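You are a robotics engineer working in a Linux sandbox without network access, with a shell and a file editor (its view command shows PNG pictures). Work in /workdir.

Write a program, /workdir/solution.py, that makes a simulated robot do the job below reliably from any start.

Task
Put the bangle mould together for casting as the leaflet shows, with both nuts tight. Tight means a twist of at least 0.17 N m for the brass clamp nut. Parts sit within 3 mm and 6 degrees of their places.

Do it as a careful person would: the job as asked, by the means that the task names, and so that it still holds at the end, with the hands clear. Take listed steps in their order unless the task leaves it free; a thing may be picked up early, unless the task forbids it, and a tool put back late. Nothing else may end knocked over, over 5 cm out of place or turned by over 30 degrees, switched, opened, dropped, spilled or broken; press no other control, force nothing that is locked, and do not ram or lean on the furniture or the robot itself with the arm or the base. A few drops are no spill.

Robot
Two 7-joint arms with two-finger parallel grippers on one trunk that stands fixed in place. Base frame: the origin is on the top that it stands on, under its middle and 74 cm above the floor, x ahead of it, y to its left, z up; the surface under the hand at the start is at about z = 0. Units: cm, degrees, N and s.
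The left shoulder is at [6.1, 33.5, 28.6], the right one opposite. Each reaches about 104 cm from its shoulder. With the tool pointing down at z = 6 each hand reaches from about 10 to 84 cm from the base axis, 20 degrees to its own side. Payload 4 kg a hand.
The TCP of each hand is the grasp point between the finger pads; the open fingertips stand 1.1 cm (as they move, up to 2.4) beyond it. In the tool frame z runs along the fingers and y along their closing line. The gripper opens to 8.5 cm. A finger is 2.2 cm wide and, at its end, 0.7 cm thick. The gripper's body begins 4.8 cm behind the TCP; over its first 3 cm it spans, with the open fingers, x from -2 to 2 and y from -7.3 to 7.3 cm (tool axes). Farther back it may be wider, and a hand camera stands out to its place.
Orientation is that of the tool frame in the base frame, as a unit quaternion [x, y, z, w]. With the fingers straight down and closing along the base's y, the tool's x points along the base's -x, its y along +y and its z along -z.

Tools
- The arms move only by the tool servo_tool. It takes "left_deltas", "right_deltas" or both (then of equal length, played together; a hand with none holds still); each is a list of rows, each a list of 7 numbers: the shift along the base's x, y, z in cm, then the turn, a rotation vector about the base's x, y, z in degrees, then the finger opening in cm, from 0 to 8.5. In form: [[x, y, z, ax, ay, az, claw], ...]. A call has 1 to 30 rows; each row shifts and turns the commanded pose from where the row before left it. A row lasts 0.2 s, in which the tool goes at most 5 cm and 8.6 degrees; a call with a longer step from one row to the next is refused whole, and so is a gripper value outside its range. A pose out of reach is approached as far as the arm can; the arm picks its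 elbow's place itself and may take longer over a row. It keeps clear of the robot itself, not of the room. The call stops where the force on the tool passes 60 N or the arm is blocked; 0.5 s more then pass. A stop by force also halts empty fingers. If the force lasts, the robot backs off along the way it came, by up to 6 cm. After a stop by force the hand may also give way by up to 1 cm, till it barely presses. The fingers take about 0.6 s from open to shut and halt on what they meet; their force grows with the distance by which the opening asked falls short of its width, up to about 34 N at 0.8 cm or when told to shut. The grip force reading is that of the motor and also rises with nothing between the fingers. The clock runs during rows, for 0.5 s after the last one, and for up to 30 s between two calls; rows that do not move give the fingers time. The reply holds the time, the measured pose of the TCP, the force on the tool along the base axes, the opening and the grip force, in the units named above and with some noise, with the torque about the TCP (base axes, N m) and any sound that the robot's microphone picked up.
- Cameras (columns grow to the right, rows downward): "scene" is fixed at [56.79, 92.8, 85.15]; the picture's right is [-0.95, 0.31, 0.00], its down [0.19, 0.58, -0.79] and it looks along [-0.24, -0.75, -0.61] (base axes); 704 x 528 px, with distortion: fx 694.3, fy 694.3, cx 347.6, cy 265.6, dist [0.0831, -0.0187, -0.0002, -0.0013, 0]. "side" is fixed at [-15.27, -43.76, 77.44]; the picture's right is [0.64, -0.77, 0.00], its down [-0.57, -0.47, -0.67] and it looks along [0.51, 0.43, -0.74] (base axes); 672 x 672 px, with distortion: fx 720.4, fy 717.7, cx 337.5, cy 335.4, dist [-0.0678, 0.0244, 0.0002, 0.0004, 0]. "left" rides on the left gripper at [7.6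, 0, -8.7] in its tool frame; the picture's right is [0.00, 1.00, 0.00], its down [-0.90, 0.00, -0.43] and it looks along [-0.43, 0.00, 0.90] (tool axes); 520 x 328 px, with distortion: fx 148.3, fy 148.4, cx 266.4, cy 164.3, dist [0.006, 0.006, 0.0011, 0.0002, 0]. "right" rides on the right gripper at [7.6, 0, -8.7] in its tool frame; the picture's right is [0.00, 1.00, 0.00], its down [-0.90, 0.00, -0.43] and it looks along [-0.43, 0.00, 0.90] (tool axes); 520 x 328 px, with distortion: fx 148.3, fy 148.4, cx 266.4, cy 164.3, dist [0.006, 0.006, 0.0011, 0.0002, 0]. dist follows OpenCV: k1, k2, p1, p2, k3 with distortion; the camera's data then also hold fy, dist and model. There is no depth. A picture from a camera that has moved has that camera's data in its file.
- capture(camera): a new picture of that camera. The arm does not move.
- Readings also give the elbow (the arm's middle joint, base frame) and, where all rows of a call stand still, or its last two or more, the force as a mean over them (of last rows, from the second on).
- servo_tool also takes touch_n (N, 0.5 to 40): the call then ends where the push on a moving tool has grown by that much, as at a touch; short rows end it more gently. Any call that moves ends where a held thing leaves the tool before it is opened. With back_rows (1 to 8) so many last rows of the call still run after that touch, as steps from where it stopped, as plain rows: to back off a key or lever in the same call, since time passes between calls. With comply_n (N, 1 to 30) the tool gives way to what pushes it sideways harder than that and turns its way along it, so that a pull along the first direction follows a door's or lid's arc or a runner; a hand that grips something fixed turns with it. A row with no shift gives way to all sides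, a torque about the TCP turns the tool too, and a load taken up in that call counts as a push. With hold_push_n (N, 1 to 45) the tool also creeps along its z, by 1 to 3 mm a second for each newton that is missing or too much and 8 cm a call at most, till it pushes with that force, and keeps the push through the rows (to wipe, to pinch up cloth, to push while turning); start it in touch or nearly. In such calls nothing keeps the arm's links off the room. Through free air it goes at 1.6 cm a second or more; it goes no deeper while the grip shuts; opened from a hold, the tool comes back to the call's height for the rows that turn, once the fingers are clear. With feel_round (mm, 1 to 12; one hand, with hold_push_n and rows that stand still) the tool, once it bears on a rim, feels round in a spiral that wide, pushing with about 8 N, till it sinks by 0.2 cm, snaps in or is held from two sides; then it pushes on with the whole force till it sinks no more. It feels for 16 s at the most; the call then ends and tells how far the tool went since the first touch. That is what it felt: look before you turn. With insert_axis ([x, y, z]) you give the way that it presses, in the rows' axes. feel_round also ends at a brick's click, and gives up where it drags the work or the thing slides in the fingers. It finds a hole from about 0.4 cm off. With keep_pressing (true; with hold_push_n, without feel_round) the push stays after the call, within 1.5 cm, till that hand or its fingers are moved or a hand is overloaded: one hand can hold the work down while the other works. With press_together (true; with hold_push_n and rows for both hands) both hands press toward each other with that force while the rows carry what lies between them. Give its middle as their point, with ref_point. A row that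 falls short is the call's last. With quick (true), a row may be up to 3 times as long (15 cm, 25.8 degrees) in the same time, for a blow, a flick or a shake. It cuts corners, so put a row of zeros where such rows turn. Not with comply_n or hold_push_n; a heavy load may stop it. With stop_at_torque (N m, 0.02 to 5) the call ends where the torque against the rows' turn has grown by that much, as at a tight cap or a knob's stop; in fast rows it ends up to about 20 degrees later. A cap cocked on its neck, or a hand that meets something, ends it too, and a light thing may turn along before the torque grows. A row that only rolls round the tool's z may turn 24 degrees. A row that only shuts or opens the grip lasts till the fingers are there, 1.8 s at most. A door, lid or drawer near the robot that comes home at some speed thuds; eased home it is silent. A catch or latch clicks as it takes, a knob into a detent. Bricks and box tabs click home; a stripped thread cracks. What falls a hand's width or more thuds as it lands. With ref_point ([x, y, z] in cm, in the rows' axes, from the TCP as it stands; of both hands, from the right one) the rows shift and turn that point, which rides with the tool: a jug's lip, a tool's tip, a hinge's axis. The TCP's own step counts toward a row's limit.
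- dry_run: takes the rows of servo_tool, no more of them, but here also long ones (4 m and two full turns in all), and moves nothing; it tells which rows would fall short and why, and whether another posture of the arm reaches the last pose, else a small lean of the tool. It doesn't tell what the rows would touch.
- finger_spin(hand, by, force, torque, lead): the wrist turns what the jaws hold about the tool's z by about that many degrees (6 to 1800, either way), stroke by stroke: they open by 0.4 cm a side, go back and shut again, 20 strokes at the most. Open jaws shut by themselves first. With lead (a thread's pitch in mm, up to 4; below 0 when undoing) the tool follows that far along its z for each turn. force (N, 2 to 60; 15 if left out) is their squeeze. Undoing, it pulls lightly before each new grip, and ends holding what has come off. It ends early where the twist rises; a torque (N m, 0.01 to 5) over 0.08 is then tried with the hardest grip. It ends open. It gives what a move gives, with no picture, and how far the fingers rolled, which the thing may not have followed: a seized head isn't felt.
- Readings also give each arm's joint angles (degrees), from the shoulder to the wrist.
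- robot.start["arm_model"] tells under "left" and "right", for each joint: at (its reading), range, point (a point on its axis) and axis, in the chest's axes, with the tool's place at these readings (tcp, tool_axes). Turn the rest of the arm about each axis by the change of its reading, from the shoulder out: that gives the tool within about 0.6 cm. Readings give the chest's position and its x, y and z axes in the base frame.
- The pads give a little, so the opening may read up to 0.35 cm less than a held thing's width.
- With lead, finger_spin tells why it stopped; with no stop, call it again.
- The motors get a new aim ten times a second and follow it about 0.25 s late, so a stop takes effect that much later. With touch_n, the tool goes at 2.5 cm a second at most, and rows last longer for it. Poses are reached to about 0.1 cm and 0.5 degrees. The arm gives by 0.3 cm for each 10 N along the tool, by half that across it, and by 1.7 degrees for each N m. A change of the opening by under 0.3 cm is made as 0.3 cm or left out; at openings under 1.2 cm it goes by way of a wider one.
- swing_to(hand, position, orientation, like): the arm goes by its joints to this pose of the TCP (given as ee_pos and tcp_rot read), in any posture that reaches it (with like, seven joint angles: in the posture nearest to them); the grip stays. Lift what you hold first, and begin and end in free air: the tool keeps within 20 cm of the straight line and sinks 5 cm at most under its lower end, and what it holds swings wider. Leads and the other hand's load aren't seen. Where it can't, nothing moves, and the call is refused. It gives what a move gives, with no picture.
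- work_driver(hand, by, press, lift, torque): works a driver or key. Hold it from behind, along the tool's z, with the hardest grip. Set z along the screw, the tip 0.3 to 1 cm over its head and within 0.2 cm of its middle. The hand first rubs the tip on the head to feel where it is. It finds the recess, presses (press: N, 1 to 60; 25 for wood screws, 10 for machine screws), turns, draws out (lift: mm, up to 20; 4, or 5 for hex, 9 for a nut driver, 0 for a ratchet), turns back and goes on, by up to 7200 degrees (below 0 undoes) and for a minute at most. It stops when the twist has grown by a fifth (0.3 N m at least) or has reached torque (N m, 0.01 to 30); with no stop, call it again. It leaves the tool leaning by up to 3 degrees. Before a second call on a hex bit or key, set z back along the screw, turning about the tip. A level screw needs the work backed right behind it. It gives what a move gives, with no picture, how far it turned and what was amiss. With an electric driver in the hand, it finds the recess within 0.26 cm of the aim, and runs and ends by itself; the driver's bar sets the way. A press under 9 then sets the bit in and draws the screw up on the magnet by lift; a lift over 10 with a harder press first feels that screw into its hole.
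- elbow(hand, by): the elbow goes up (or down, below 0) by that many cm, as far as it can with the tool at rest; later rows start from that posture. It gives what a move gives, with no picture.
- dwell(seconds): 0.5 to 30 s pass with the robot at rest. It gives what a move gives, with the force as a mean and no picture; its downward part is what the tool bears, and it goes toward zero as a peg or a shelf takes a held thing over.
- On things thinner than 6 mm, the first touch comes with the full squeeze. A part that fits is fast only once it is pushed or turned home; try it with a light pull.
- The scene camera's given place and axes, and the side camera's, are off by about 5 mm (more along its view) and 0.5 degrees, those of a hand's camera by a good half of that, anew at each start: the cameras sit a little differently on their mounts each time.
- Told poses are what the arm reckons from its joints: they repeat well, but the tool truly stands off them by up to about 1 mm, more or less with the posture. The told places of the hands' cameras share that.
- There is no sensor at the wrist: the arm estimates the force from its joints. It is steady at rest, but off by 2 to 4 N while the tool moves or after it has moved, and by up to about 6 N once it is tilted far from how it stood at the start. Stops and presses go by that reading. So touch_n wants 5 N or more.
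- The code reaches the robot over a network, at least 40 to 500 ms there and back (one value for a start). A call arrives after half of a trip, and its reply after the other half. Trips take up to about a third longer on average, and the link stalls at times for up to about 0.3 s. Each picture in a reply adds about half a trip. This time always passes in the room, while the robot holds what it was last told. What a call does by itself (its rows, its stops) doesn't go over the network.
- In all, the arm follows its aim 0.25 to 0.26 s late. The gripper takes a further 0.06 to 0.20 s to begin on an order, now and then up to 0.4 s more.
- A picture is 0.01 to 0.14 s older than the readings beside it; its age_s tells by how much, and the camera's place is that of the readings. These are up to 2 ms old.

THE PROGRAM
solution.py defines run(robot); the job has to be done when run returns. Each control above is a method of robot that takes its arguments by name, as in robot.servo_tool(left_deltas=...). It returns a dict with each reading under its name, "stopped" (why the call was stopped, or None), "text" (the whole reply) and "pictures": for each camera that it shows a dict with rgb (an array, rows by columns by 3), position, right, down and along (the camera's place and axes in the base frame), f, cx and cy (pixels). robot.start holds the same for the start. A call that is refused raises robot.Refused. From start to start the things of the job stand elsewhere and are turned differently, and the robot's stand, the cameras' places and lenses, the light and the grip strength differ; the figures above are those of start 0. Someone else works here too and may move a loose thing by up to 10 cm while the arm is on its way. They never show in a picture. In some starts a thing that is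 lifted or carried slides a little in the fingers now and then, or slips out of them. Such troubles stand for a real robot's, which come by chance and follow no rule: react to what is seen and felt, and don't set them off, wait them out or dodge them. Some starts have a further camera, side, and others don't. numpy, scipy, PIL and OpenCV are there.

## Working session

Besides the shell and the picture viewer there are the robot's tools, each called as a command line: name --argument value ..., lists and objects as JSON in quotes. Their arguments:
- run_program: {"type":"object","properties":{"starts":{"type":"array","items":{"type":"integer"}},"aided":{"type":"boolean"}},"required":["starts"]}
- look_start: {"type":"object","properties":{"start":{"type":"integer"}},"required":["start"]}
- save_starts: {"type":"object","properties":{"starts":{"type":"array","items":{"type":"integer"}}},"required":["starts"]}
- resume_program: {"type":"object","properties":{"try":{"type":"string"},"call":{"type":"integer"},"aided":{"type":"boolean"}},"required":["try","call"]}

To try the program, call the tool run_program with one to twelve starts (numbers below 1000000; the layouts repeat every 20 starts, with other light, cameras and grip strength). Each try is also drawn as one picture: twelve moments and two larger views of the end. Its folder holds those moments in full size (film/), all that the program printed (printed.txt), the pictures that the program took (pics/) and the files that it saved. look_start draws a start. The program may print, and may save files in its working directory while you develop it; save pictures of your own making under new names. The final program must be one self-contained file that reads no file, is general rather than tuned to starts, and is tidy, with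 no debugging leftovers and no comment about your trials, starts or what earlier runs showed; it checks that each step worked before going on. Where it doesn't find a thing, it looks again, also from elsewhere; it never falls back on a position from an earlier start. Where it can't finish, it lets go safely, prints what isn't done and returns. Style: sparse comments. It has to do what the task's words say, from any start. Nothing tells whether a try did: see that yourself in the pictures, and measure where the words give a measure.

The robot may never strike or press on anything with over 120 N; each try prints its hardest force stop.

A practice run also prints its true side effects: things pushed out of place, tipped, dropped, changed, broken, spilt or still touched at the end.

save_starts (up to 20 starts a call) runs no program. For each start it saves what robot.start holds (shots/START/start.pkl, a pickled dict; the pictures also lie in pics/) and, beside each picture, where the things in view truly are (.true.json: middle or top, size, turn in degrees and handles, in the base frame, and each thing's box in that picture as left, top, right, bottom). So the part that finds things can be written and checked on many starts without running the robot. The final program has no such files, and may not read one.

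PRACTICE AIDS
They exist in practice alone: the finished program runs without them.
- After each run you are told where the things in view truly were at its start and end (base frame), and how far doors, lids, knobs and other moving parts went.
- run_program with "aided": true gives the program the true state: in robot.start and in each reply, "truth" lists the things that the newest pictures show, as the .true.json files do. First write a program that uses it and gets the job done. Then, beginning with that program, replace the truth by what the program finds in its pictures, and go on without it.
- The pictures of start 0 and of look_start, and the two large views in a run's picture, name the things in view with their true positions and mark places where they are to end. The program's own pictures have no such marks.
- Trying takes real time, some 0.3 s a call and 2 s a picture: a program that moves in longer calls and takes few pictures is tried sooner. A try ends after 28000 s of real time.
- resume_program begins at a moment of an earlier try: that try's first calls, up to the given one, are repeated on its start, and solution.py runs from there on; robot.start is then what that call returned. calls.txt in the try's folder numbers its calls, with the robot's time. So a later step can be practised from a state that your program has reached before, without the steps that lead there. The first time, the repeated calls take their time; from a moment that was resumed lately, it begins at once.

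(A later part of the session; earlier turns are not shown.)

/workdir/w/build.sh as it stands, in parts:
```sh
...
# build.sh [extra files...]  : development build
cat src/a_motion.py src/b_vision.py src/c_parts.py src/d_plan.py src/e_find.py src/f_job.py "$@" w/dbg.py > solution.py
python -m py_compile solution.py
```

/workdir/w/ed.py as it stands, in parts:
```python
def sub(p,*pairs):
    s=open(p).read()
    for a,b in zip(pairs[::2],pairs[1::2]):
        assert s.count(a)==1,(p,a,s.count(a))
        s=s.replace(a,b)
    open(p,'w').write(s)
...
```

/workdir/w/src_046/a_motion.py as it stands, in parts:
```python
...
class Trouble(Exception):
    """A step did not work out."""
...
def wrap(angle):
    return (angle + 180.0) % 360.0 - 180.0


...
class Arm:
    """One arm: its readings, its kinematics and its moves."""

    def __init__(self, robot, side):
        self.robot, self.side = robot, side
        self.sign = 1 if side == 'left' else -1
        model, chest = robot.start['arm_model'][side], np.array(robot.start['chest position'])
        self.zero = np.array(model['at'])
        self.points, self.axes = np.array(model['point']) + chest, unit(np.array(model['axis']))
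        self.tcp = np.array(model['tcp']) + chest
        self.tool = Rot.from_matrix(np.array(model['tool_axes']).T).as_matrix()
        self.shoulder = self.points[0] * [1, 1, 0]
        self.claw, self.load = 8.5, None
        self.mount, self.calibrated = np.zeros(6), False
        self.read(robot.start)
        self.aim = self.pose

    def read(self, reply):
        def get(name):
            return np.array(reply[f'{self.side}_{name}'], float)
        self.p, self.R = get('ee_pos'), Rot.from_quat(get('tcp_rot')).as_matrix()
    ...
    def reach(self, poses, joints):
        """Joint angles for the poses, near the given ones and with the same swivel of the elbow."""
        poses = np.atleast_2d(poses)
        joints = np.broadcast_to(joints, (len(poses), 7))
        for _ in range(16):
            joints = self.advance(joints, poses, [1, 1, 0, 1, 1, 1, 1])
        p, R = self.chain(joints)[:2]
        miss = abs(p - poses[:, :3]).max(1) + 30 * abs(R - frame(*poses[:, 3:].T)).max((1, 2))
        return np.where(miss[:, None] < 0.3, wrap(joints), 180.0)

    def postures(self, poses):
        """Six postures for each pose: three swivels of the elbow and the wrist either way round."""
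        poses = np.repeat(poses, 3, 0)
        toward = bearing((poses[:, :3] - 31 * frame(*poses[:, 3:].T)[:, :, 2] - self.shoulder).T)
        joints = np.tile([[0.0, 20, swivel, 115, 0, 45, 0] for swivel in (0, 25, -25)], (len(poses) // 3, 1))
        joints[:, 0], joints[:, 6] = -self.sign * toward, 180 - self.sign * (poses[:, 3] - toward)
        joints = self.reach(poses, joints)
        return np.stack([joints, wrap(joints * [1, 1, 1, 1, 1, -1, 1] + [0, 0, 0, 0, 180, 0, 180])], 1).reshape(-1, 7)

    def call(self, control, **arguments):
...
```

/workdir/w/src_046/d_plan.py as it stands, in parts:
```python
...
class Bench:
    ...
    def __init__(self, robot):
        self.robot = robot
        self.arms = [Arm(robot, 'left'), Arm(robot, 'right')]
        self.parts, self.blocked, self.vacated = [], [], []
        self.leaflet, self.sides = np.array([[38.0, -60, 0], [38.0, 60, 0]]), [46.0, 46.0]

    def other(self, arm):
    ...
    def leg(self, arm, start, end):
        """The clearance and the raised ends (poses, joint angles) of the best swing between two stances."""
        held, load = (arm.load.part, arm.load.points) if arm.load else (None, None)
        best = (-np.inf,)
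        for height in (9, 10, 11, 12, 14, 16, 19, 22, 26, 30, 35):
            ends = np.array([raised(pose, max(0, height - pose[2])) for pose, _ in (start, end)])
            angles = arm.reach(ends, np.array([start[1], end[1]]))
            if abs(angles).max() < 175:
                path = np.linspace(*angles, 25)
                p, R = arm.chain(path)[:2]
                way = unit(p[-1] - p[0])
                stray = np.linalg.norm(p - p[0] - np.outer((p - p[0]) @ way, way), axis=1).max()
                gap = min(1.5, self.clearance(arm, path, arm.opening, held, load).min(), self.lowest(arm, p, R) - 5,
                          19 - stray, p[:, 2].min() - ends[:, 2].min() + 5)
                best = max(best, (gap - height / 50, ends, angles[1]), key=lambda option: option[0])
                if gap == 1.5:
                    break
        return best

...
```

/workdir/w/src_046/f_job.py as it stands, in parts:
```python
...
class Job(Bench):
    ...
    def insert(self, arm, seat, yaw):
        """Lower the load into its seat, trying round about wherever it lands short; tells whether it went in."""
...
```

```bash
cd /workdir; python - <<'E'
import sys; sys.path.insert(0,'w')
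from ed import *
sub('src/a_motion.py',
"""    def __init__(self, robot, side):
        self.robot, self.side = robot, side
""","""    def __init__(self, robot, side, blocked):
        self.robot, self.side, self.blocked = robot, side, blocked
""",
"        self.zero = np.array(model['at'])\n",
"        self.zero, self.limits = np.array(model['at']), np.array(model['range'])[:, 1]\n",
"return np.where(miss[:, None] < 0.3, wrap(joints), 180.0)",
"return np.where(miss[:, None] < 0.3, joints, 180.0)",
"""        return np.stack([joints, wrap(joints * [1, 1, 1, 1, 1, -1, 1] + [0, 0, 0, 0, 180, 0, 180])], 1).reshape(-1, 7)
""","""        return wrap(np.stack([joints, joints * [1, 1, 1, 1, 1, -1, 1] + [0, 0, 0, 0, 180, 0, 180]], 1)).reshape(-1, 7)
""",
"""        self.aim = self.pose
        raise Trouble(f'the {self.side} arm: {why}')
""","""        self.aim = self.pose
        if 'blocked' in why:
            self.blocked.append((self.pose, 12))
        raise Trouble(f'the {self.side} arm: {why}')
""")
sub('src/d_plan.py',
"""        self.arms = [Arm(robot, 'left'), Arm(robot, 'right')]
        self.parts, self.blocked, self.vacated = [], [], []
""","""        self.parts, self.blocked, self.vacated = [], [], []
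        self.arms = [Arm(robot, side, self.blocked) for side in ('left', 'right')]
""",
"            if abs(angles).max() < 175:\n",
"            if (abs(angles) < arm.limits + [[3], [-2]]).all():\n")
E
grep -n "Arm(" w/*.py src/*.py | head -20; cat w/build.sh; cat w/t20.py; cat w/grab.py
```

```text
w/fin.py:655:        self.arms = [Arm(robot, 'left'), Arm(robot, 'right')]
w/off.py:9:        a=arms[h]=Arm(rob,h)
w/off44.py:9:        a=arms[h]=Arm(rob,h)
w/t39.py:6:    views=[View(Arm(rob,h),s['pictures'][h]) for h in('left','right')]
w/x3.py:6:    L, R = Arm(robot, 'left'), Arm(robot, 'right')
src/d_plan.py:14:        self.arms = [Arm(robot, side, self.blocked) for side in ('left', 'right')]
#!/bin/bash
# build.sh [extra files...]  : development build
cat src/a_motion.py src/b_vision.py src/c_parts.py src/d_plan.py src/e_find.py src/f_job.py "$@" w/dbg.py > solution.py
python -m py_compile solution.py
exec(open('w/off.py').read())
log=pickle.load(open('runs/017_start42/log.pkl','rb'));rob=types.SimpleNamespace(start=log[0][2])
print(rob.start['arm_model']['left']['range'])
def note(*a): pass
for n in map(int,sys.argv[1:]) if len(sys.argv)>1 else range(20):
    job=Job(rob);job.parts=truth(n)
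    for p in job.parts:
        if p.kind is BASE: p.p[2]=0
    room(job,n)
    out=[]
    for kind in STEPS:
        try:
            part,seat,arm,grasp,grip,joints=job.next_move(kind)
            out.append(f'{kind.name[:4]} {arm.side[0]}{grip[4]:.0f}'+' CORNER'*bool(grasp.turned))
            if not seat:
                L=arm.load=Load(part,grasp,grip[:3],frame(*grip[3:]));L.home=grip,joints;job.travel=lambda *a:0;job.set_down=lambda arm,pose:L.follow(pose[:3],frame(*pose[3:]));job.shift(arm);arm.load=None
                part,seat,arm,grasp,grip,joints=job.next_move(kind);out[-1]+=f' RELAY {arm.side[0]}{grip[4]:.0f} {bool(seat)}';seat=seat or job.seats(kind)[0]
        except Trouble as e:
            part=job.loose(kind)[0];out.append(f'{kind.name[:4]} FAIL{part.middle}');seat=job.seats(kind)[0]
        if kind.big: job.vacated.append(np.r_[part.middle[:2],.5])
        part.p,part.R,part.fitted=seat.p,turn([0,0,seat.yaw]),True
    print(n,' | '.join(out))
# grab.py RUN CALL : save the job's state after that call (replaying the run's own code); also writes w/res.py to resume from it
import sys,base64;exec(open('w/replay.py').read())
run,upto=sys.argv[1],int(sys.argv[2]);g,job=replay(run,upto)
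if not hasattr(job,'leaflet'):
    o={};exec(open('w/off.py').read(),o);o['room'](job,int(run.split('start')[1]))
S=dict(start=dict(job.robot.start,pictures={}),leaflet=job.leaflet,sides=job.sides,vacated=job.vacated,
 parts=[(p.kind.name,p.p,p.R,p.fitted,p.shifted,p.tight) for p in job.parts],
 arms=[dict({k:v for k,v in vars(a).items() if k not in('robot','load')},load=a.load and dict({k:v for k,v in vars(a.load).items() if k not in('part','kind','grasp')},i=job.parts.index(a.load.part))) for a in job.arms])
os.makedirs('w/st',exist_ok=True);pickle.dump(S,open(f'w/st/{run}_{upto}.pkl','wb'))
open('w/res.py','w').write(f'''

import pickle, base64
_S = pickle.loads(base64.b64decode({base64.b64encode(pickle.dumps(S))!r}))
'''+open('w/restore.py').read()+'''
_init = Job.__init__
def _new(self, robot):
    robot.start = {**_S['start'], **robot.start}; _init(self, robot); restore(self, _S)
Job.__init__ = _new
Job.begin = lambda self: None
''')
```

```bash
cd /workdir; sed -i 's/Arm(rob,h)/Arm(rob,h,[])/' w/off.py; cat w/restore.py; sed -i "s/if k not in('robot','load')/if k not in('robot','load','blocked')/" w/grab.py; time python w/t20.py
```

```text
def restore(job,s):
    KN={k.name:k for k in [BASE]+STEPS}
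    for n,p,R,f,sh,t in s['parts']:
        q=Part(KN[n],p,R);q.fitted,q.shifted,q.tight=f,sh,t;job.parts.append(q)
    for a,d in zip(job.arms,s['arms']):
        d=dict(d);L=d.pop('load');vars(a).update(d);pad=lambda x:np.r_[x,np.zeros(6-len(x))];a.aim,a.pose=pad(a.aim),pad(a.pose)
        if L: L=dict(L,home=(pad(L['home'][0]),L['home'][1]))
        if L: a.load=Load.__new__(Load);vars(a.load).update(L);a.load.part=job.parts[L['i']];a.load.kind=a.load.part.kind;a.load.grasp=a.load.kind.grasps[0]
    job.leaflet,job.sides,job.vacated=s['leaflet'],s['sides'],s['vacated'];return job
[[-175.0, 175.0], [-126.0, 126.0], [-175.0, 175.0], [2.0, 145.0], [-175.0, 175.0], [-117.0, 117.0], [-175.0, 175.0]]
0 core l15 | half l0 | half l0 | plat r0 | nut r0 | nut r5 | vent r15 | pour r0
1 core l10 | half l0 | half l0 | plat r0 | nut r15 | nut r15 | vent r0 | pour r0
2 core l25 | half l15 | half l5 | plat r0 | nut r5 | nut r20 | vent r15 | pour r5
3 core l0 | half l0 | half l0 | plat r0 | nut r0 | nut r10 | vent r-40 | pour r0
4 core l5 | half l0 | half l0 | plat r0 | nut r0 | nut r5 | vent r20 | pour r-20
5 core l25 | half l5 | half l5 | plat r0 | nut r0 | nut r0 | vent r0 | pour r10
6 core l5 | half l0 | half l0 | plat r0 | nut r0 | nut r0 | vent r5 | pour r0
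7 core l0 | half l0 | half l0 | plat r0 | nut r0 | nut r0 | vent r0 | pour r0
8 core l0 | half l0 | half l0 | plat r0 | nut r0 | nut r10 | vent r0 | pour r0
9 core l25 | half l5 | half l5 | plat r0 | nut r10 | nut r20 | vent r0 | pour r0
10 core l20 | half l0 | half l5 | plat r0 | nut r10 | nut r20 | vent r25 | pour r0
11 core l25 | half l5 | half l5 | plat r0 | nut r0 | nut r15 | vent r-40 | pour r30
12 core l25 | half l0 | half l5 | plat r0 | nut r0 | nut r5 | vent r5 | pour r30
13 core l0 | half l0 | half l0 | plat r0 | nut r10 | nut r20 | vent r0 | pour r10
14 core l10 | half l0 | half l0 | plat r0 | nut r10 | nut r10 | vent r0 | pour r-35
15 core l15 | half l0 | half l0 | plat r5 | nut r15 | nut r20 | vent r0 | pour r10
16 core l0 | half l0 | half l0 | plat r0 | nut r0 | nut r20 | vent r10 | pour r0
17 core l15 | half l0 | half l0 | plat r0 | nut r0 | nut r15 | vent r0 | pour r10
18 core l20 | half l0 | half l5 | plat r0 | nut r15 | nut r25 | vent r10 | pour r5
19 core l25 | half l5 | half l15 | plat r0 | nut r0 | nut r15 | vent r10 | pour r10
real	3m23.465s
user	3m12.610s
sys	0m10.863s
```

```bash
cd /workdir; time python w/grab.py 046_start144 370 && w/build.sh w/res.py; ls -la w/res.py
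```

```text
stopped 371 Done('end')
-rw-r--r-- 1 agent agent 11950 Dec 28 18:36 w/res.py
real	1m22.025s
user	1m21.953s
sys	0m0.388s
```

```bash
cd /workdir; grep -n "arm.limits\|'blocked' in" solution.py; tail -5 solution.py; ls runs | tail -3
```

```text
153:        if 'blocked' in why:
744:            if (abs(angles) < arm.limits + [[3], [-2]]).all():
    spy = Spy(robot)
    try:
        _run(spy)
    finally:
        spy.save()
046_start149
046_start150
046_start151
```

resume_program --try "046_start144" --call 370

```text
start 144: the program ran to its end; ended at 1195 s after 61 calls; force stops 0; side effects: none; picture: runs/047_start144/film.png
truly, at the start (base frame, cm): mould base plate middle [31.7, 2.5, 2.5], turned -13.0 degrees; mould core middle [24.0, 18.4, 3.2], turned -37.0 degrees; pink half shell middle [34.6, 30.9, 1.5], turned -87.0 degrees; pink half shell middle [35.1, 20.5, 1.5], turned 93.0 degrees; blue mould plate middle [35.6, -17.8, 1.6], turned -85.0 degrees; orange pouring cone middle [24.9, -22.5, 1.6], turned 17.0 degrees; green vent tube middle [21.5, -34.0, 2.0], turned -166.0 degrees; brass clamp nut middle [34.6, -33.2, 1.3], turned -25.0 degrees; brass clamp nut middle [29.6, -32.3, 1.3], turned -16.0 degrees; leaflet middle [56.3, 6.5, 13.3], turned -90.0 degrees; black felt tray middle [31.6, -18.1, 0.9], turned -85.0 degrees; grey felt tray middle [30.8, 25.6, 0.6], turned -87.0 degrees
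truly, at the end (base frame, cm): mould base plate middle [31.7, 2.5, 2.5], turned -13.0 degrees; mould core middle [31.7, 2.5, 3.9], turned -52.0 degrees; pink half shell middle [28.8, 3.1, 2.2], turned 167.0 degrees; pink half shell middle [34.6, 1.9, 2.2], turned -13.0 degrees; blue mould plate middle [31.7, 2.5, 4.3], turned 167.0 degrees; orange pouring cone middle [30.9, -0.9, 5.3], turned 67.0 degrees; green vent tube middle [32.4, 5.8, 5.2], turned -89.0 degrees; brass clamp nut middle [26.9, 3.6, 5.3], turned -91.0 degrees; brass clamp nut middle [36.5, 1.4, 5.3], turned -59.0 degrees; grey felt tray middle [30.8, 25.6, 0.6], turned -87.0 degrees; black felt tray middle [31.6, -18.1, 0.9], turned -85.0 degrees; leaflet middle [56.3, 6.5, 13.3], turned -90.0 degrees
The mould is put together and both nuts are tight.
```

```bash
cd /workdir; head -30 runs/047_start144/debug.txt | cut -c1-220; grep -c "leant\|blocked" runs/047_start144/debug.txt
```

```text
PICK pouring cone right [ 25.13 -24.87   3.3  -83.92 -50.    -0.  ] [ -16.97   55.74   25.    140.6   -65.36   60.62 -153.07]  
   route 1.3 z22 1.3 z9
  #1 1089.4 swing_to r {'position': [28.0, -22.0, 22.0]} [28.01, -21.95, 22.01] F [-1.3, 0.8, 0.4] T [-0.01, -0.2, 0.14] w 8.51 0.1 J [29, -2, 3, 126, 0, 56, -146]
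  #2 1093.1 swing_to r {'position': [25.128548732635632, -24.86816998563333, 9.0]} [25.1, -24.91, 8.99] F [-2.5, 1.0, 2.3] T [-0.41, -0.17, -0.09] w 8.51 0.0 J [-17, 43, 26, 142, -56, 62, -165]
  #3 1094.3 servo_tool r  [25.11, -24.86, 8.32] F [-1.6, 1.0, 2.7] T [-0.5, -0.26, 0.02] w 8.51 0.1 J [-17, 45, 26, 142, -57, 62, -164]
  #4 capture {'camera': 'right'}
  #5 1095.7 servo_tool r  [25.12, -24.86, 8.33] F [-1.6, 1.1, 2.6] T [-0.49, -0.24, 0.02] w 8.51 0.1 J [-17, 44, 26, 142, -57, 62, -164]
  #6 capture {'camera': 'right'}
   locate pouring cone [ 24.98 -22.7    1.96] t76 y-83.8 r0.96 m0.88 c0.80; [ 24.98 -22.7    1.98] t76 y-83.8 r0.96 m0.88 c0.80;
  #7 1099.9 servo_tool r  [25.21, -24.99, 8.29] F [-1.9, 1.8, 2.0] T [-0.45, -0.17, 0.0] w 4.29 0.1 J [-17, 44, 26, 142, -57, 62, -164]
  #8 1101.0 servo_tool r  [25.21, -24.99, 8.29] F [-1.9, 1.8, 2.0] T [-0.47, -0.15, 0.01] w 4.29 0.0 J [-17, 44, 26, 142, -57, 62, -164]
  #9 1103.5 servo_tool r {'touch_n': 7} [25.22, -25.04, 4.54] F [-1.5, 0.9, 2.1] T [-0.39, -0.22, -0.01] w 4.29 0.0 J [-18, 52, 23, 141, -63, 59, -157]
  #10 1105.5 servo_tool r {'touch_n': 7} [25.21, -24.97, 3.38] F [-3.6, 1.1, 2.0] T [-0.5, -0.37, -0.16] w 4.29 0.0 J [-19, 55, 22, 140, -65, 58, -155]
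  #11 1107.1 servo_tool r  [25.2, -24.98, 3.38] F [-3.5, 1.1, 2.2] T [-0.5, -0.37, -0.15] w 2.99 36.4 J [-19, 55, 22, 140, -65, 58, -155]
  #12 capture {'camera': 'right'}
   in hand [-0.21  0.    0.22] 0.0 0.91  [0.91 0.95]
  #13 1109.0 servo_tool r  [25.19, -25.0, 5.87] F [-1.5, 0.9, 0.0] T [-0.24, -0.1, -0.12] w 2.99 36.5 J [-18, 50, 24, 141, -61, 60, -159]
  #14 capture {'camera': 'right'}
   in hand [-0.01  0.   -0.02] 0.0 0.85  [0.85 0.93]
   route 1.3 z22 1.3 z14
  #15 1112.0 servo_tool r  [25.18, -24.99, 10.04] F [-2.4, 1.2, 0.8] T [-0.33, -0.19, -0.19] w 2.99 37.0 J [-16, 41, 28, 142, -54, 64, -167]
  #16 1119.5 swing_to r {'position': [28.0, -5.0, 22.0]} [28.0, -5.01, 21.99] F [-1.1, -2.1, 0.3] T [0.34, -0.19, 0.01] w 2.99 37.1 J [49, 12, -3, 110, 1, 58, -112]
  #17 1128.3 swing_to r {'position': [38.874873869468594, -3.258794298809023, 13.629291568987515]} [38.86, -3.27, 13.64] F [-2.1, 0.9, -0.2] T [-0.03, -0.22, 0.2] w 2.99 36.5 J [56, 37, -2, 94, 27, 64, 46]
  #18 capture {'camera': 'right'}
   in hand [-0.04  0.   -0.06] -0.0 0.66  [0.66 0.71]
  #19 1130.7 servo_tool r  [28.87, -9.14, 13.6] F [-1.6, -0.4, 0.7] T [0.14, -0.07, 0.22] w 2.99 36.7 J [63, 28, -4, 114, 27, 58, 35]
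  #20 capture {'camera': 'right'}
   in hand [-0.01  0.   -0.01] 0.0 0.79  [0.79 0.81]
  #21 1132.7 servo_tool r  [30.42, -0.16, 13.61] F [-0.7, 0.9, 1.5] T [0.02, -0.08, 0.16] w 2.99 37.2 J [66, 36, -4, 96, 24, 67, 37]
  #22 capture {'camera': 'right'}
0
```

```bash
cd /workdir; w/build.sh; cp -r src w/src_048
```

```text
(no output)
```

run_program --starts '[152,153,154,155,156,157,158,159,163,164,171,174]'

```text
start 152: the program ran to its end; ended at 1016 s after 379 calls; force stops 0; side effects: none; picture: runs/048_start152/film.png
truly, at the start (base frame, cm): mould base plate middle [23.9, 8.8, 2.5], turned 175.0 degrees; mould core middle [18.6, 34.8, 3.2], turned 153.0 degrees; pink half shell middle [29.5, 33.9, 1.5], turned -84.0 degrees; pink half shell middle [30.6, 23.6, 1.5], turned 96.0 degrees; blue mould plate middle [29.8, -15.0, 1.6], turned -90.0 degrees; orange pouring cone middle [17.0, -29.9, 2.1], turned 106.0 degrees; green vent tube middle [27.9, -24.9, 2.5], turned -38.0 degrees; brass clamp nut middle [24.6, -6.3, 1.8], turned 95.0 degrees; brass clamp nut middle [28.7, -29.5, 1.3], turned -40.0 degrees; leaflet middle [51.0, -0.3, 13.3], turned -92.0 degrees; grey felt tray middle [26.0, 28.3, 0.6], turned -84.0 degrees; black felt tray middle [25.8, -15.0, 0.9], turned -90.0 degrees
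truly, at the end (base frame, cm): mould base plate middle [23.9, 8.8, 2.5], turned 172.0 degrees; mould core middle [23.9, 8.8, 3.9], turned 75.0 degrees; pink half shell middle [21.1, 9.3, 2.2], turned 173.0 degrees; pink half shell middle [26.9, 8.5, 2.2], turned -7.0 degrees; blue mould plate middle [24.0, 8.8, 4.3], turned -8.0 degrees; orange pouring cone middle [24.5, 12.2, 5.3], turned 31.0 degrees; green vent tube middle [23.6, 5.4, 5.2], turned -9.0 degrees; brass clamp nut middle [28.8, 8.2, 5.3], turned 54.0 degrees; brass clamp nut middle [19.0, 9.5, 5.3], turned -32.0 degrees; grey felt tray middle [26.0, 28.3, 0.6], turned -84.0 degrees; black felt tray middle [25.8, -15.0, 0.9], turned -90.0 degrees; leaflet middle [51.0, -0.3, 13.3], turned -92.0 degrees
The mould is put together and both nuts are tight.

start 153: the program ran to its end; ended at 1024 s after 381 calls; force stops 0; side effects: none; picture: runs/048_start153/film.png
truly, at the start (base frame, cm): mould base plate middle [24.5, -6.2, 2.5], turned 119.0 degrees; mould core middle [24.6, 16.0, 3.2], turned -90.0 degrees; pink half shell middle [34.8, 21.2, 1.5], turned -90.0 degrees; pink half shell middle [34.8, 10.8, 1.5], turned 90.0 degrees; blue mould plate middle [35.3, -31.8, 1.6], turned -103.0 degrees; orange pouring cone middle [23.3, -23.5, 3.1], turned -90.0 degrees; green vent tube middle [28.2, -21.1, 2.5], turned 140.0 degrees; brass clamp nut middle [21.6, -36.9, 1.8], turned 27.0 degrees; brass clamp nut middle [23.7, -45.0, 1.3], turned -40.0 degrees; leaflet middle [58.4, -8.9, 13.3], turned -89.0 degrees; black felt tray middle [30.9, -30.0, 0.9], turned -90.0 degrees; grey felt tray middle [30.8, 16.0, 0.6], turned -90.0 degrees
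truly, at the end (base frame, cm): mould base plate middle [24.4, -6.2, 2.5], turned 119.0 degrees; mould core middle [24.4, -6.1, 3.9], turned -60.0 degrees; pink half shell middle [23.1, -3.7, 2.2], turned 119.0 degrees; pink half shell middle [25.8, -8.8, 2.2], turned -61.0 degrees; blue mould plate middle [24.3, -6.1, 4.3], turned -61.0 degrees; orange pouring cone middle [27.3, -4.4, 5.3], turned -90.0 degrees; green vent tube middle [21.3, -7.8, 5.2], turned -144.0 degrees; brass clamp nut middle [26.8, -10.4, 5.3], turned 145.0 degrees; brass clamp nut middle [22.0, -1.9, 5.3], turned 84.0 degrees; black felt tray middle [30.8, -30.0, 0.9], turned -90.0 degrees; grey felt tray middle [30.8, 16.0, 0.6], turned -90.0 degrees; leaflet middle [58.4, -8.9, 13.3], turned -89.0 degrees
The mould is put together and both nuts are tight.

start 154: the program ran to its end; ended at 1381 s after 568 calls; force stops 0; side effects: none; picture: runs/048_start154/film.png
truly, at the start (base frame, cm): mould base plate middle [31.1, 2.7, 2.5], turned 126.0 degrees; mould core middle [27.6, 32.2, 3.2], turned 96.0 degrees; pink half shell middle [38.6, 31.7, 1.5], turned -86.0 degrees; pink half shell middle [32.9, 22.1, 1.5], turned -61.0 degrees; blue mould plate middle [39.8, -20.0, 1.6], turned -90.0 degrees; orange pouring cone middle [41.9, -32.4, 1.1], turned -126.0 degrees; green vent tube middle [36.9, -12.2, 2.5], turned -13.0 degrees; brass clamp nut middle [26.7, -28.9, 1.8], turned -142.0 degrees; brass clamp nut middle [28.5, -34.3, 1.3], turned -171.0 degrees; leaflet middle [59.9, -4.8, 13.3], turned -92.0 degrees; black felt tray middle [35.8, -20.0, 0.9], turned -90.0 degrees; grey felt tray middle [35.1, 26.2, 0.6], turned -86.0 degrees
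truly, at the end (base frame, cm): mould base plate middle [31.1, 2.6, 2.5], turned 125.0 degrees; mould core middle [31.1, 2.6, 3.9], turned 51.0 degrees; pink half shell middle [32.8, 0.2, 2.2], turned -55.0 degrees; pink half shell middle [29.4, 5.0, 2.2], turned 125.0 degrees; blue mould plate middle [31.0, 2.6, 4.3], turned -55.0 degrees; orange pouring cone middle [33.9, 4.6, 5.3], turned 28.0 degrees; green vent tube middle [28.2, 0.6, 5.2], turned -67.0 degrees; brass clamp nut middle [28.2, 6.6, 5.3], turned -55.0 degrees; brass clamp nut middle [33.9, -1.4, 5.3], turned -55.0 degrees; grey felt tray middle [35.1, 26.2, 0.6], turned -86.0 degrees; black felt tray middle [35.8, -20.0, 0.9], turned -90.0 degrees
The mould is put together and both nuts are tight.

start 155: the program ran to its end; ended at 1057 s after 384 calls; force stops 0; side effects: none; picture: runs/048_start155/film.png
truly, at the start (base frame, cm): mould base plate middle [22.8, -2.7, 2.5], turned -169.0 degrees; mould core middle [18.3, 21.4, 3.2], turned -98.0 degrees; pink half shell middle [28.5, 23.6, 1.5], turned -94.0 degrees; pink half shell middle [27.7, 13.2, 1.5], turned 86.0 degrees; blue mould plate middle [29.2, -24.3, 1.6], turned -91.0 degrees; orange pouring cone middle [21.6, -20.5, 2.6], turned 87.0 degrees; green vent tube middle [30.7, -32.5, 2.5], turned -112.0 degrees; brass clamp nut middle [21.0, -25.4, 1.8], turned 4.0 degrees; brass clamp nut middle [23.2, -39.5, 1.3], turned -9.0 degrees; leaflet middle [50.0, -4.9, 13.3], turned -93.0 degrees; black felt tray middle [25.2, -24.2, 0.9], turned -91.0 degrees
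truly, at the end (base frame, cm): mould base plate middle [22.7, -2.8, 2.5], turned -168.0 degrees; mould core middle [22.7, -2.8, 3.9], turned -113.0 degrees; pink half shell middle [19.8, -3.3, 2.2], turned -167.0 degrees; pink half shell middle [25.6, -2.2, 2.2], turned 12.0 degrees; blue mould plate middle [22.7, -2.9, 4.3], turned 11.0 degrees; orange pouring cone middle [22.0, 0.5, 5.3], turned 144.0 degrees; green vent tube middle [23.3, -6.2, 5.2], turned 9.0 degrees; brass clamp nut middle [27.5, -1.8, 5.3], turned -58.0 degrees; brass clamp nut middle [17.9, -3.8, 5.3], turned 4.0 degrees; black felt tray middle [25.2, -24.2, 0.9], turned -91.0 degrees; grey felt tray middle [24.1, 18.7, 0.6], turned -94.0 degrees; leaflet middle [50.0, -4.9, 13.3], turned -93.0 degrees
The mould is put together and both nuts are tight.

start 156: the program ran to its end; ended at 1040 s after 388 calls; force stops 0; side effects: none; picture: runs/048_start156/film.png
truly, at the start (base frame, cm): mould base plate middle [33.2, -0.9, 2.5], turned 44.0 degrees; mould core middle [23.2, 14.8, 3.2], turned -46.0 degrees; pink half shell middle [33.1, 25.7, 1.5], turned -170.0 degrees; pink half shell middle [34.6, 15.3, 1.5], turned 89.0 degrees; blue mould plate middle [33.6, -25.3, 1.6], turned 159.0 degrees; orange pouring cone middle [23.7, -16.4, 3.1], turned -94.0 degrees; green vent tube middle [26.2, -38.1, 2.0], turned -112.0 degrees; brass clamp nut middle [21.8, -38.0, 1.3], turned -173.0 degrees; brass clamp nut middle [34.5, -37.7, 1.3], turned -173.0 degrees; leaflet middle [56.8, -0.4, 13.3], turned -88.0 degrees; black felt tray middle [30.7, -23.4, 0.9], turned -94.0 degrees; grey felt tray middle [30.7, 20.6, 0.6], turned -92.0 degrees
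truly, at the end (base frame, cm): mould base plate middle [33.1, -0.8, 2.5], turned 44.0 degrees; mould core middle [33.1, -0.8, 3.9], turned -92.0 degrees; pink half shell middle [31.0, -2.9, 2.2], turned -136.0 degrees; pink half shell middle [35.2, 1.2, 2.2], turned 44.0 degrees; blue mould plate middle [33.1, -0.8, 4.3], turned -136.0 degrees; orange pouring cone middle [35.5, -3.3, 5.3], turned 173.0 degrees; green vent tube middle [30.7, 1.7, 5.2], turned 38.0 degrees; brass clamp nut middle [29.6, -4.2, 5.3], turned -133.0 degrees; brass clamp nut middle [36.7, 2.6, 5.3], turned -97.0 degrees; black felt tray middle [30.6, -23.4, 0.9], turned -94.0 degrees; grey felt tray middle [30.7, 20.6, 0.6], turned -92.0 degrees
The mould is put together and both nuts are tight.

start 157: the program ran to its end; ended at 1124 s after 453 calls; force stops 0; side effects: none; picture: runs/048_start157/film.png
truly, at the start (base frame, cm): mould base plate middle [29.7, 10.3, 2.5], turned -92.0 degrees; mould core middle [23.8, 26.3, 3.2], turned -126.0 degrees; pink half shell middle [34.8, 36.2, 1.5], turned -90.0 degrees; pink half shell middle [34.8, 25.8, 1.5], turned 90.0 degrees; blue mould plate middle [34.5, -13.2, 1.6], turned -85.0 degrees; orange pouring cone middle [26.0, -30.1, 2.1], turned -29.0 degrees; green vent tube middle [30.2, -21.7, 2.5], turned 42.0 degrees; brass clamp nut middle [21.9, -22.9, 1.8], turned 19.0 degrees; brass clamp nut middle [34.8, -22.8, 1.8], turned -121.0 degrees; leaflet middle [55.7, 15.8, 13.3], turned -92.0 degrees; black felt tray middle [30.5, -13.6, 0.9], turned -85.0 degrees; grey felt tray middle [30.8, 31.0, 0.6], turned -90.0 degrees
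truly, at the end (base frame, cm): mould base plate middle [29.7, 10.2, 2.5], turned -92.0 degrees; mould core middle [29.7, 10.2, 3.9], turned -156.0 degrees; pink half shell middle [29.6, 7.4, 2.2], turned -91.0 degrees; pink half shell middle [29.8, 13.2, 2.2], turned 89.0 degrees; blue mould plate middle [29.6, 10.2, 4.3], turned -92.0 degrees; orange pouring cone middle [33.1, 10.1, 5.3], turned -38.0 degrees; green vent tube middle [26.2, 10.3, 5.2], turned -2.0 degrees; brass clamp nut middle [29.8, 15.1, 5.3], turned -124.0 degrees; brass clamp nut middle [29.5, 5.3, 5.3], turned -85.0 degrees; grey felt tray middle [30.8, 31.0, 0.6], turned -90.0 degrees; black felt tray middle [30.5, -13.6, 0.9], turned -86.0 degrees; leaflet middle [55.7, 15.8, 13.3], turned -92.0 degrees
The mould is put together and both nuts are tight.

start 158: the program ran to its end; ended at 1124 s after 430 calls; force stops 0; side effects: none; picture: runs/048_start158/film.png
truly, at the start (base frame, cm): mould base plate middle [21.2, 4.2, 2.5], turned -73.0 degrees; mould core middle [18.5, 22.3, 3.2], turned 38.0 degrees; pink half shell middle [29.8, 31.2, 1.5], turned -90.0 degrees; pink half shell middle [29.8, 20.8, 1.5], turned 90.0 degrees; blue mould plate middle [29.8, -20.0, 1.6], turned -90.0 degrees; orange pouring cone middle [18.3, -13.5, 3.1], turned -90.0 degrees; green vent tube middle [22.1, -21.0, 2.5], turned -146.0 degrees; brass clamp nut middle [18.3, -28.3, 1.8], turned -64.0 degrees; brass clamp nut middle [23.4, -35.0, 1.3], turned -53.0 degrees; leaflet middle [52.0, -1.3, 13.3], turned -94.0 degrees; grey felt tray middle [25.8, 26.0, 0.6], turned -90.0 degrees; black felt tray middle [25.8, -20.0, 0.9], turned -90.0 degrees
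truly, at the end (base frame, cm): mould base plate middle [21.3, 4.2, 2.5], turned -68.0 degrees; mould core middle [21.3, 4.2, 3.9], turned 27.0 degrees; pink half shell middle [22.3, 1.4, 2.2], turned -68.0 degrees; pink half shell middle [20.1, 6.9, 2.2], turned 110.0 degrees; blue mould plate middle [21.3, 4.2, 4.3], turned -68.0 degrees; orange pouring cone middle [24.5, 5.5, 5.3], turned -133.0 degrees; green vent tube middle [18.1, 2.9, 5.2], turned -116.0 degrees; brass clamp nut middle [23.1, -0.4, 5.3], turned 15.0 degrees; brass clamp nut middle [19.5, 8.7, 5.3], turned -22.0 degrees; grey felt tray middle [25.7, 26.0, 0.6], turned -90.0 degrees; black felt tray middle [25.8, -20.0, 0.9], turned -90.0 degrees; leaflet middle [52.0, -1.3, 13.3], turned -94.0 degrees
The mould is put together and both nuts are tight.

start 159: the program ran to its end; ended at 1076 s after 406 calls; force stops 0; side effects: none; picture: runs/048_start159/film.png
truly, at the start (base frame, cm): mould base plate middle [22.9, 4.5, 2.5], turned 165.0 degrees; mould core middle [18.1, 25.9, 3.2], turned -89.0 degrees; pink half shell middle [24.7, 33.5, 1.5], turned 92.0 degrees; pink half shell middle [28.5, 20.9, 1.5], turned 91.0 degrees; blue mould plate middle [29.8, -20.0, 1.6], turned -90.0 degrees; orange pouring cone middle [25.4, -29.9, 2.6], turned -26.0 degrees; green vent tube middle [21.7, -19.2, 2.5], turned -110.0 degrees; brass clamp nut middle [21.8, -23.2, 1.8], turned -143.0 degrees; brass clamp nut middle [30.5, -28.9, 1.8], turned 58.0 degrees; leaflet middle [48.8, 6.9, 13.3], turned -89.0 degrees; black felt tray middle [25.8, -20.0, 0.9], turned -90.0 degrees
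truly, at the end (base frame, cm): mould base plate middle [22.8, 4.5, 2.5], turned 165.0 degrees; mould core middle [22.8, 4.5, 3.9], turned -118.0 degrees; pink half shell middle [25.7, 3.6, 2.2], turned -15.0 degrees; pink half shell middle [19.9, 5.2, 2.2], turned 164.0 degrees; blue mould plate middle [22.8, 4.4, 4.3], turned -15.0 degrees; orange pouring cone middle [23.7, 7.8, 5.3], turned 35.0 degrees; green vent tube middle [21.9, 1.1, 5.2], turned -125.0 degrees; brass clamp nut middle [18.1, 5.8, 5.3], turned 105.0 degrees; brass clamp nut middle [27.6, 3.2, 5.3], turned -9.0 degrees; grey felt tray middle [24.3, 26.0, 0.6], turned -89.0 degrees; black felt tray middle [25.8, -20.0, 0.9], turned -90.0 degrees; leaflet middle [48.8, 6.9, 13.3], turned -89.0 degrees
The mould is put together and both nuts are tight.

start 163: the program ran to its end; ended at 1143 s after 409 calls; force stops 0; side effects: none; picture: runs/048_start163/film.png
truly, at the start (base frame, cm): mould base plate middle [36.5, -2.2, 2.5], turned 134.0 degrees; mould core middle [28.2, 19.7, 3.2], turned -85.0 degrees; pink half shell middle [38.6, 25.0, 1.5], turned 101.0 degrees; pink half shell middle [38.8, 15.4, 1.5], turned 95.0 degrees; blue mould plate middle [39.8, -25.0, 1.6], turned -90.0 degrees; orange pouring cone middle [31.7, -17.2, 2.6], turned 81.0 degrees; green vent tube middle [32.4, -22.0, 1.1], turned -89.0 degrees; brass clamp nut middle [32.6, -38.0, 1.3], turned -70.0 degrees; brass clamp nut middle [27.8, -31.1, 1.8], turned -89.0 degrees; leaflet middle [61.6, -3.9, 13.3], turned -86.0 degrees; black felt tray middle [35.8, -25.0, 0.9], turned -90.0 degrees; grey felt tray middle [34.4, 20.2, 0.6], turned -85.0 degrees
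truly, at the end (base frame, cm): mould base plate middle [36.5, -2.2, 2.5], turned 134.0 degrees; mould core middle [36.5, -2.2, 3.9], turned -75.0 degrees; pink half shell middle [34.5, -0.1, 2.2], turned 134.0 degrees; pink half shell middle [38.6, -4.3, 2.2], turned -45.0 degrees; blue mould plate middle [36.5, -2.2, 4.3], turned -46.0 degrees; orange pouring cone middle [38.9, 0.3, 5.3], turned 50.0 degrees; green vent tube middle [34.1, -4.5, 5.2], turned 23.0 degrees; brass clamp nut middle [39.9, -5.7, 5.3], turned -176.0 degrees; brass clamp nut middle [33.1, 1.3, 5.3], turned 16.0 degrees; black felt tray middle [35.8, -25.0, 0.9], turned -90.0 degrees; grey felt tray middle [34.4, 20.2, 0.6], turned -85.0 degrees
The mould is put together and both nuts are tight.

start 164: the program ran to its end; ended at 1341 s after 484 calls; force stops 0; side effects: none; picture: runs/048_start164/film.png
truly, at the start (base frame, cm): mould base plate middle [31.7, 2.6, 2.5], turned -13.0 degrees; mould core middle [24.0, 18.4, 3.2], turned -37.0 degrees; pink half shell middle [34.6, 30.9, 1.5], turned -87.0 degrees; pink half shell middle [35.1, 20.6, 1.5], turned 93.0 degrees; blue mould plate middle [35.6, -17.8, 1.6], turned -85.0 degrees; orange pouring cone middle [24.9, -22.5, 1.6], turned 17.0 degrees; green vent tube middle [21.5, -34.0, 2.0], turned -166.0 degrees; brass clamp nut middle [34.6, -33.2, 1.3], turned -25.0 degrees; brass clamp nut middle [29.6, -32.3, 1.3], turned -16.0 degrees; leaflet middle [56.3, 6.6, 13.3], turned -90.0 degrees; grey felt tray middle [30.8, 25.6, 0.6], turned -87.0 degrees; black felt tray middle [31.6, -18.1, 0.9], turned -85.0 degrees
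truly, at the end (base frame, cm): mould base plate middle [31.7, 2.5, 2.5], turned -13.0 degrees; mould core middle [31.7, 2.5, 3.9], turned -37.0 degrees; pink half shell middle [28.8, 3.3, 2.2], turned 168.0 degrees; pink half shell middle [34.6, 1.8, 2.2], turned -11.0 degrees; blue mould plate middle [31.6, 2.5, 4.3], turned 167.0 degrees; orange pouring cone middle [30.9, -0.9, 5.3], turned 67.0 degrees; green vent tube middle [32.3, 5.9, 5.2], turned -81.0 degrees; brass clamp nut middle [36.5, 1.4, 5.3], turned 65.0 degrees; brass clamp nut middle [26.9, 3.6, 5.3], turned -58.0 degrees; grey felt tray middle [30.8, 25.6, 0.6], turned -87.0 degrees; black felt tray middle [31.7, -18.1, 0.9], turned -85.0 degrees; leaflet middle [56.3, 6.6, 13.3], turned -90.0 degrees
The mould is put together and both nuts are tight.

start 171: the program ran to its end; ended at 1209 s after 433 calls; force stops 0; side effects: none; picture: runs/048_start171/film.png
truly, at the start (base frame, cm): mould base plate middle [18.9, 6.7, 2.5], turned -54.0 degrees; mould core middle [18.6, 31.7, 3.2], turned -97.0 degrees; pink half shell middle [29.4, 35.6, 1.5], turned -97.0 degrees; pink half shell middle [28.1, 25.3, 1.5], turned 83.0 degrees; blue mould plate middle [29.8, -15.0, 1.6], turned -90.0 degrees; orange pouring cone middle [17.3, -29.6, 2.1], turned -31.0 degrees; green vent tube middle [20.3, -28.0, 0.6], turned -6.0 degrees; brass clamp nut middle [21.2, -22.3, 1.8], turned 27.0 degrees; brass clamp nut middle [22.1, -13.2, 1.8], turned -130.0 degrees; leaflet middle [52.8, 6.8, 13.3], turned -91.0 degrees; black felt tray middle [25.8, -15.0, 0.9], turned -90.0 degrees; grey felt tray middle [24.8, 30.9, 0.6], turned -97.0 degrees
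truly, at the end (base frame, cm): mould base plate middle [18.9, 6.7, 2.5], turned -55.0 degrees; mould core middle [18.9, 6.7, 3.9], turned -157.0 degrees; pink half shell middle [17.1, 9.1, 2.2], turned 125.0 degrees; pink half shell middle [20.7, 4.3, 2.2], turned -54.0 degrees; blue mould plate middle [18.9, 6.7, 4.3], turned 125.0 degrees; orange pouring cone middle [16.1, 4.7, 5.3], turned -76.0 degrees; green vent tube middle [21.6, 8.7, 5.2], turned -83.0 degrees; brass clamp nut middle [16.1, 10.7, 5.3], turned -68.0 degrees; brass clamp nut middle [21.7, 2.7, 5.3], turned -120.0 degrees; grey felt tray middle [24.8, 30.9, 0.6], turned -97.0 degrees; black felt tray middle [25.8, -15.0, 0.9], turned -90.0 degrees; leaflet middle [52.8, 6.8, 13.3], turned -91.0 degrees
The mould is put together and both nuts are tight.

start 174: the program ran to its end; ended at 1379 s after 535 calls; force stops 0; side effects: none; picture: runs/048_start174/film.png
truly, at the start (base frame, cm): mould base plate middle [31.1, 2.7, 2.5], turned 126.0 degrees; mould core middle [27.6, 32.2, 3.2], turned 96.0 degrees; pink half shell middle [38.6, 31.7, 1.5], turned -86.0 degrees; pink half shell middle [32.9, 22.1, 1.5], turned -61.0 degrees; blue mould plate middle [39.8, -20.0, 1.6], turned -90.0 degrees; orange pouring cone middle [41.9, -32.4, 1.1], turned -126.0 degrees; green vent tube middle [36.9, -12.2, 2.5], turned -13.0 degrees; brass clamp nut middle [26.7, -28.9, 1.8], turned -142.0 degrees; brass clamp nut middle [28.5, -34.3, 1.3], turned -171.0 degrees; leaflet middle [59.9, -4.8, 13.3], turned -92.0 degrees; black felt tray middle [35.8, -20.0, 0.9], turned -90.0 degrees; grey felt tray middle [35.1, 26.2, 0.6], turned -86.0 degrees
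truly, at the end (base frame, cm): mould base plate middle [31.1, 2.7, 2.5], turned 125.0 degrees; mould core middle [31.1, 2.7, 3.9], turned 50.0 degrees; pink half shell middle [32.8, 0.2, 2.2], turned -55.0 degrees; pink half shell middle [29.4, 5.0, 2.2], turned 125.0 degrees; blue mould plate middle [31.1, 2.7, 4.3], turned -55.0 degrees; orange pouring cone middle [34.0, 4.6, 5.3], turned 85.0 degrees; green vent tube middle [28.3, 0.7, 5.2], turned -72.0 degrees; brass clamp nut middle [28.3, 6.7, 5.3], turned -58.0 degrees; brass clamp nut middle [33.9, -1.3, 5.3], turned -57.0 degrees; grey felt tray middle [35.1, 26.2, 0.6], turned -86.0 degrees; black felt tray middle [35.8, -20.0, 0.9], turned -90.0 degrees
The mould is put together and both nuts are tight.
```

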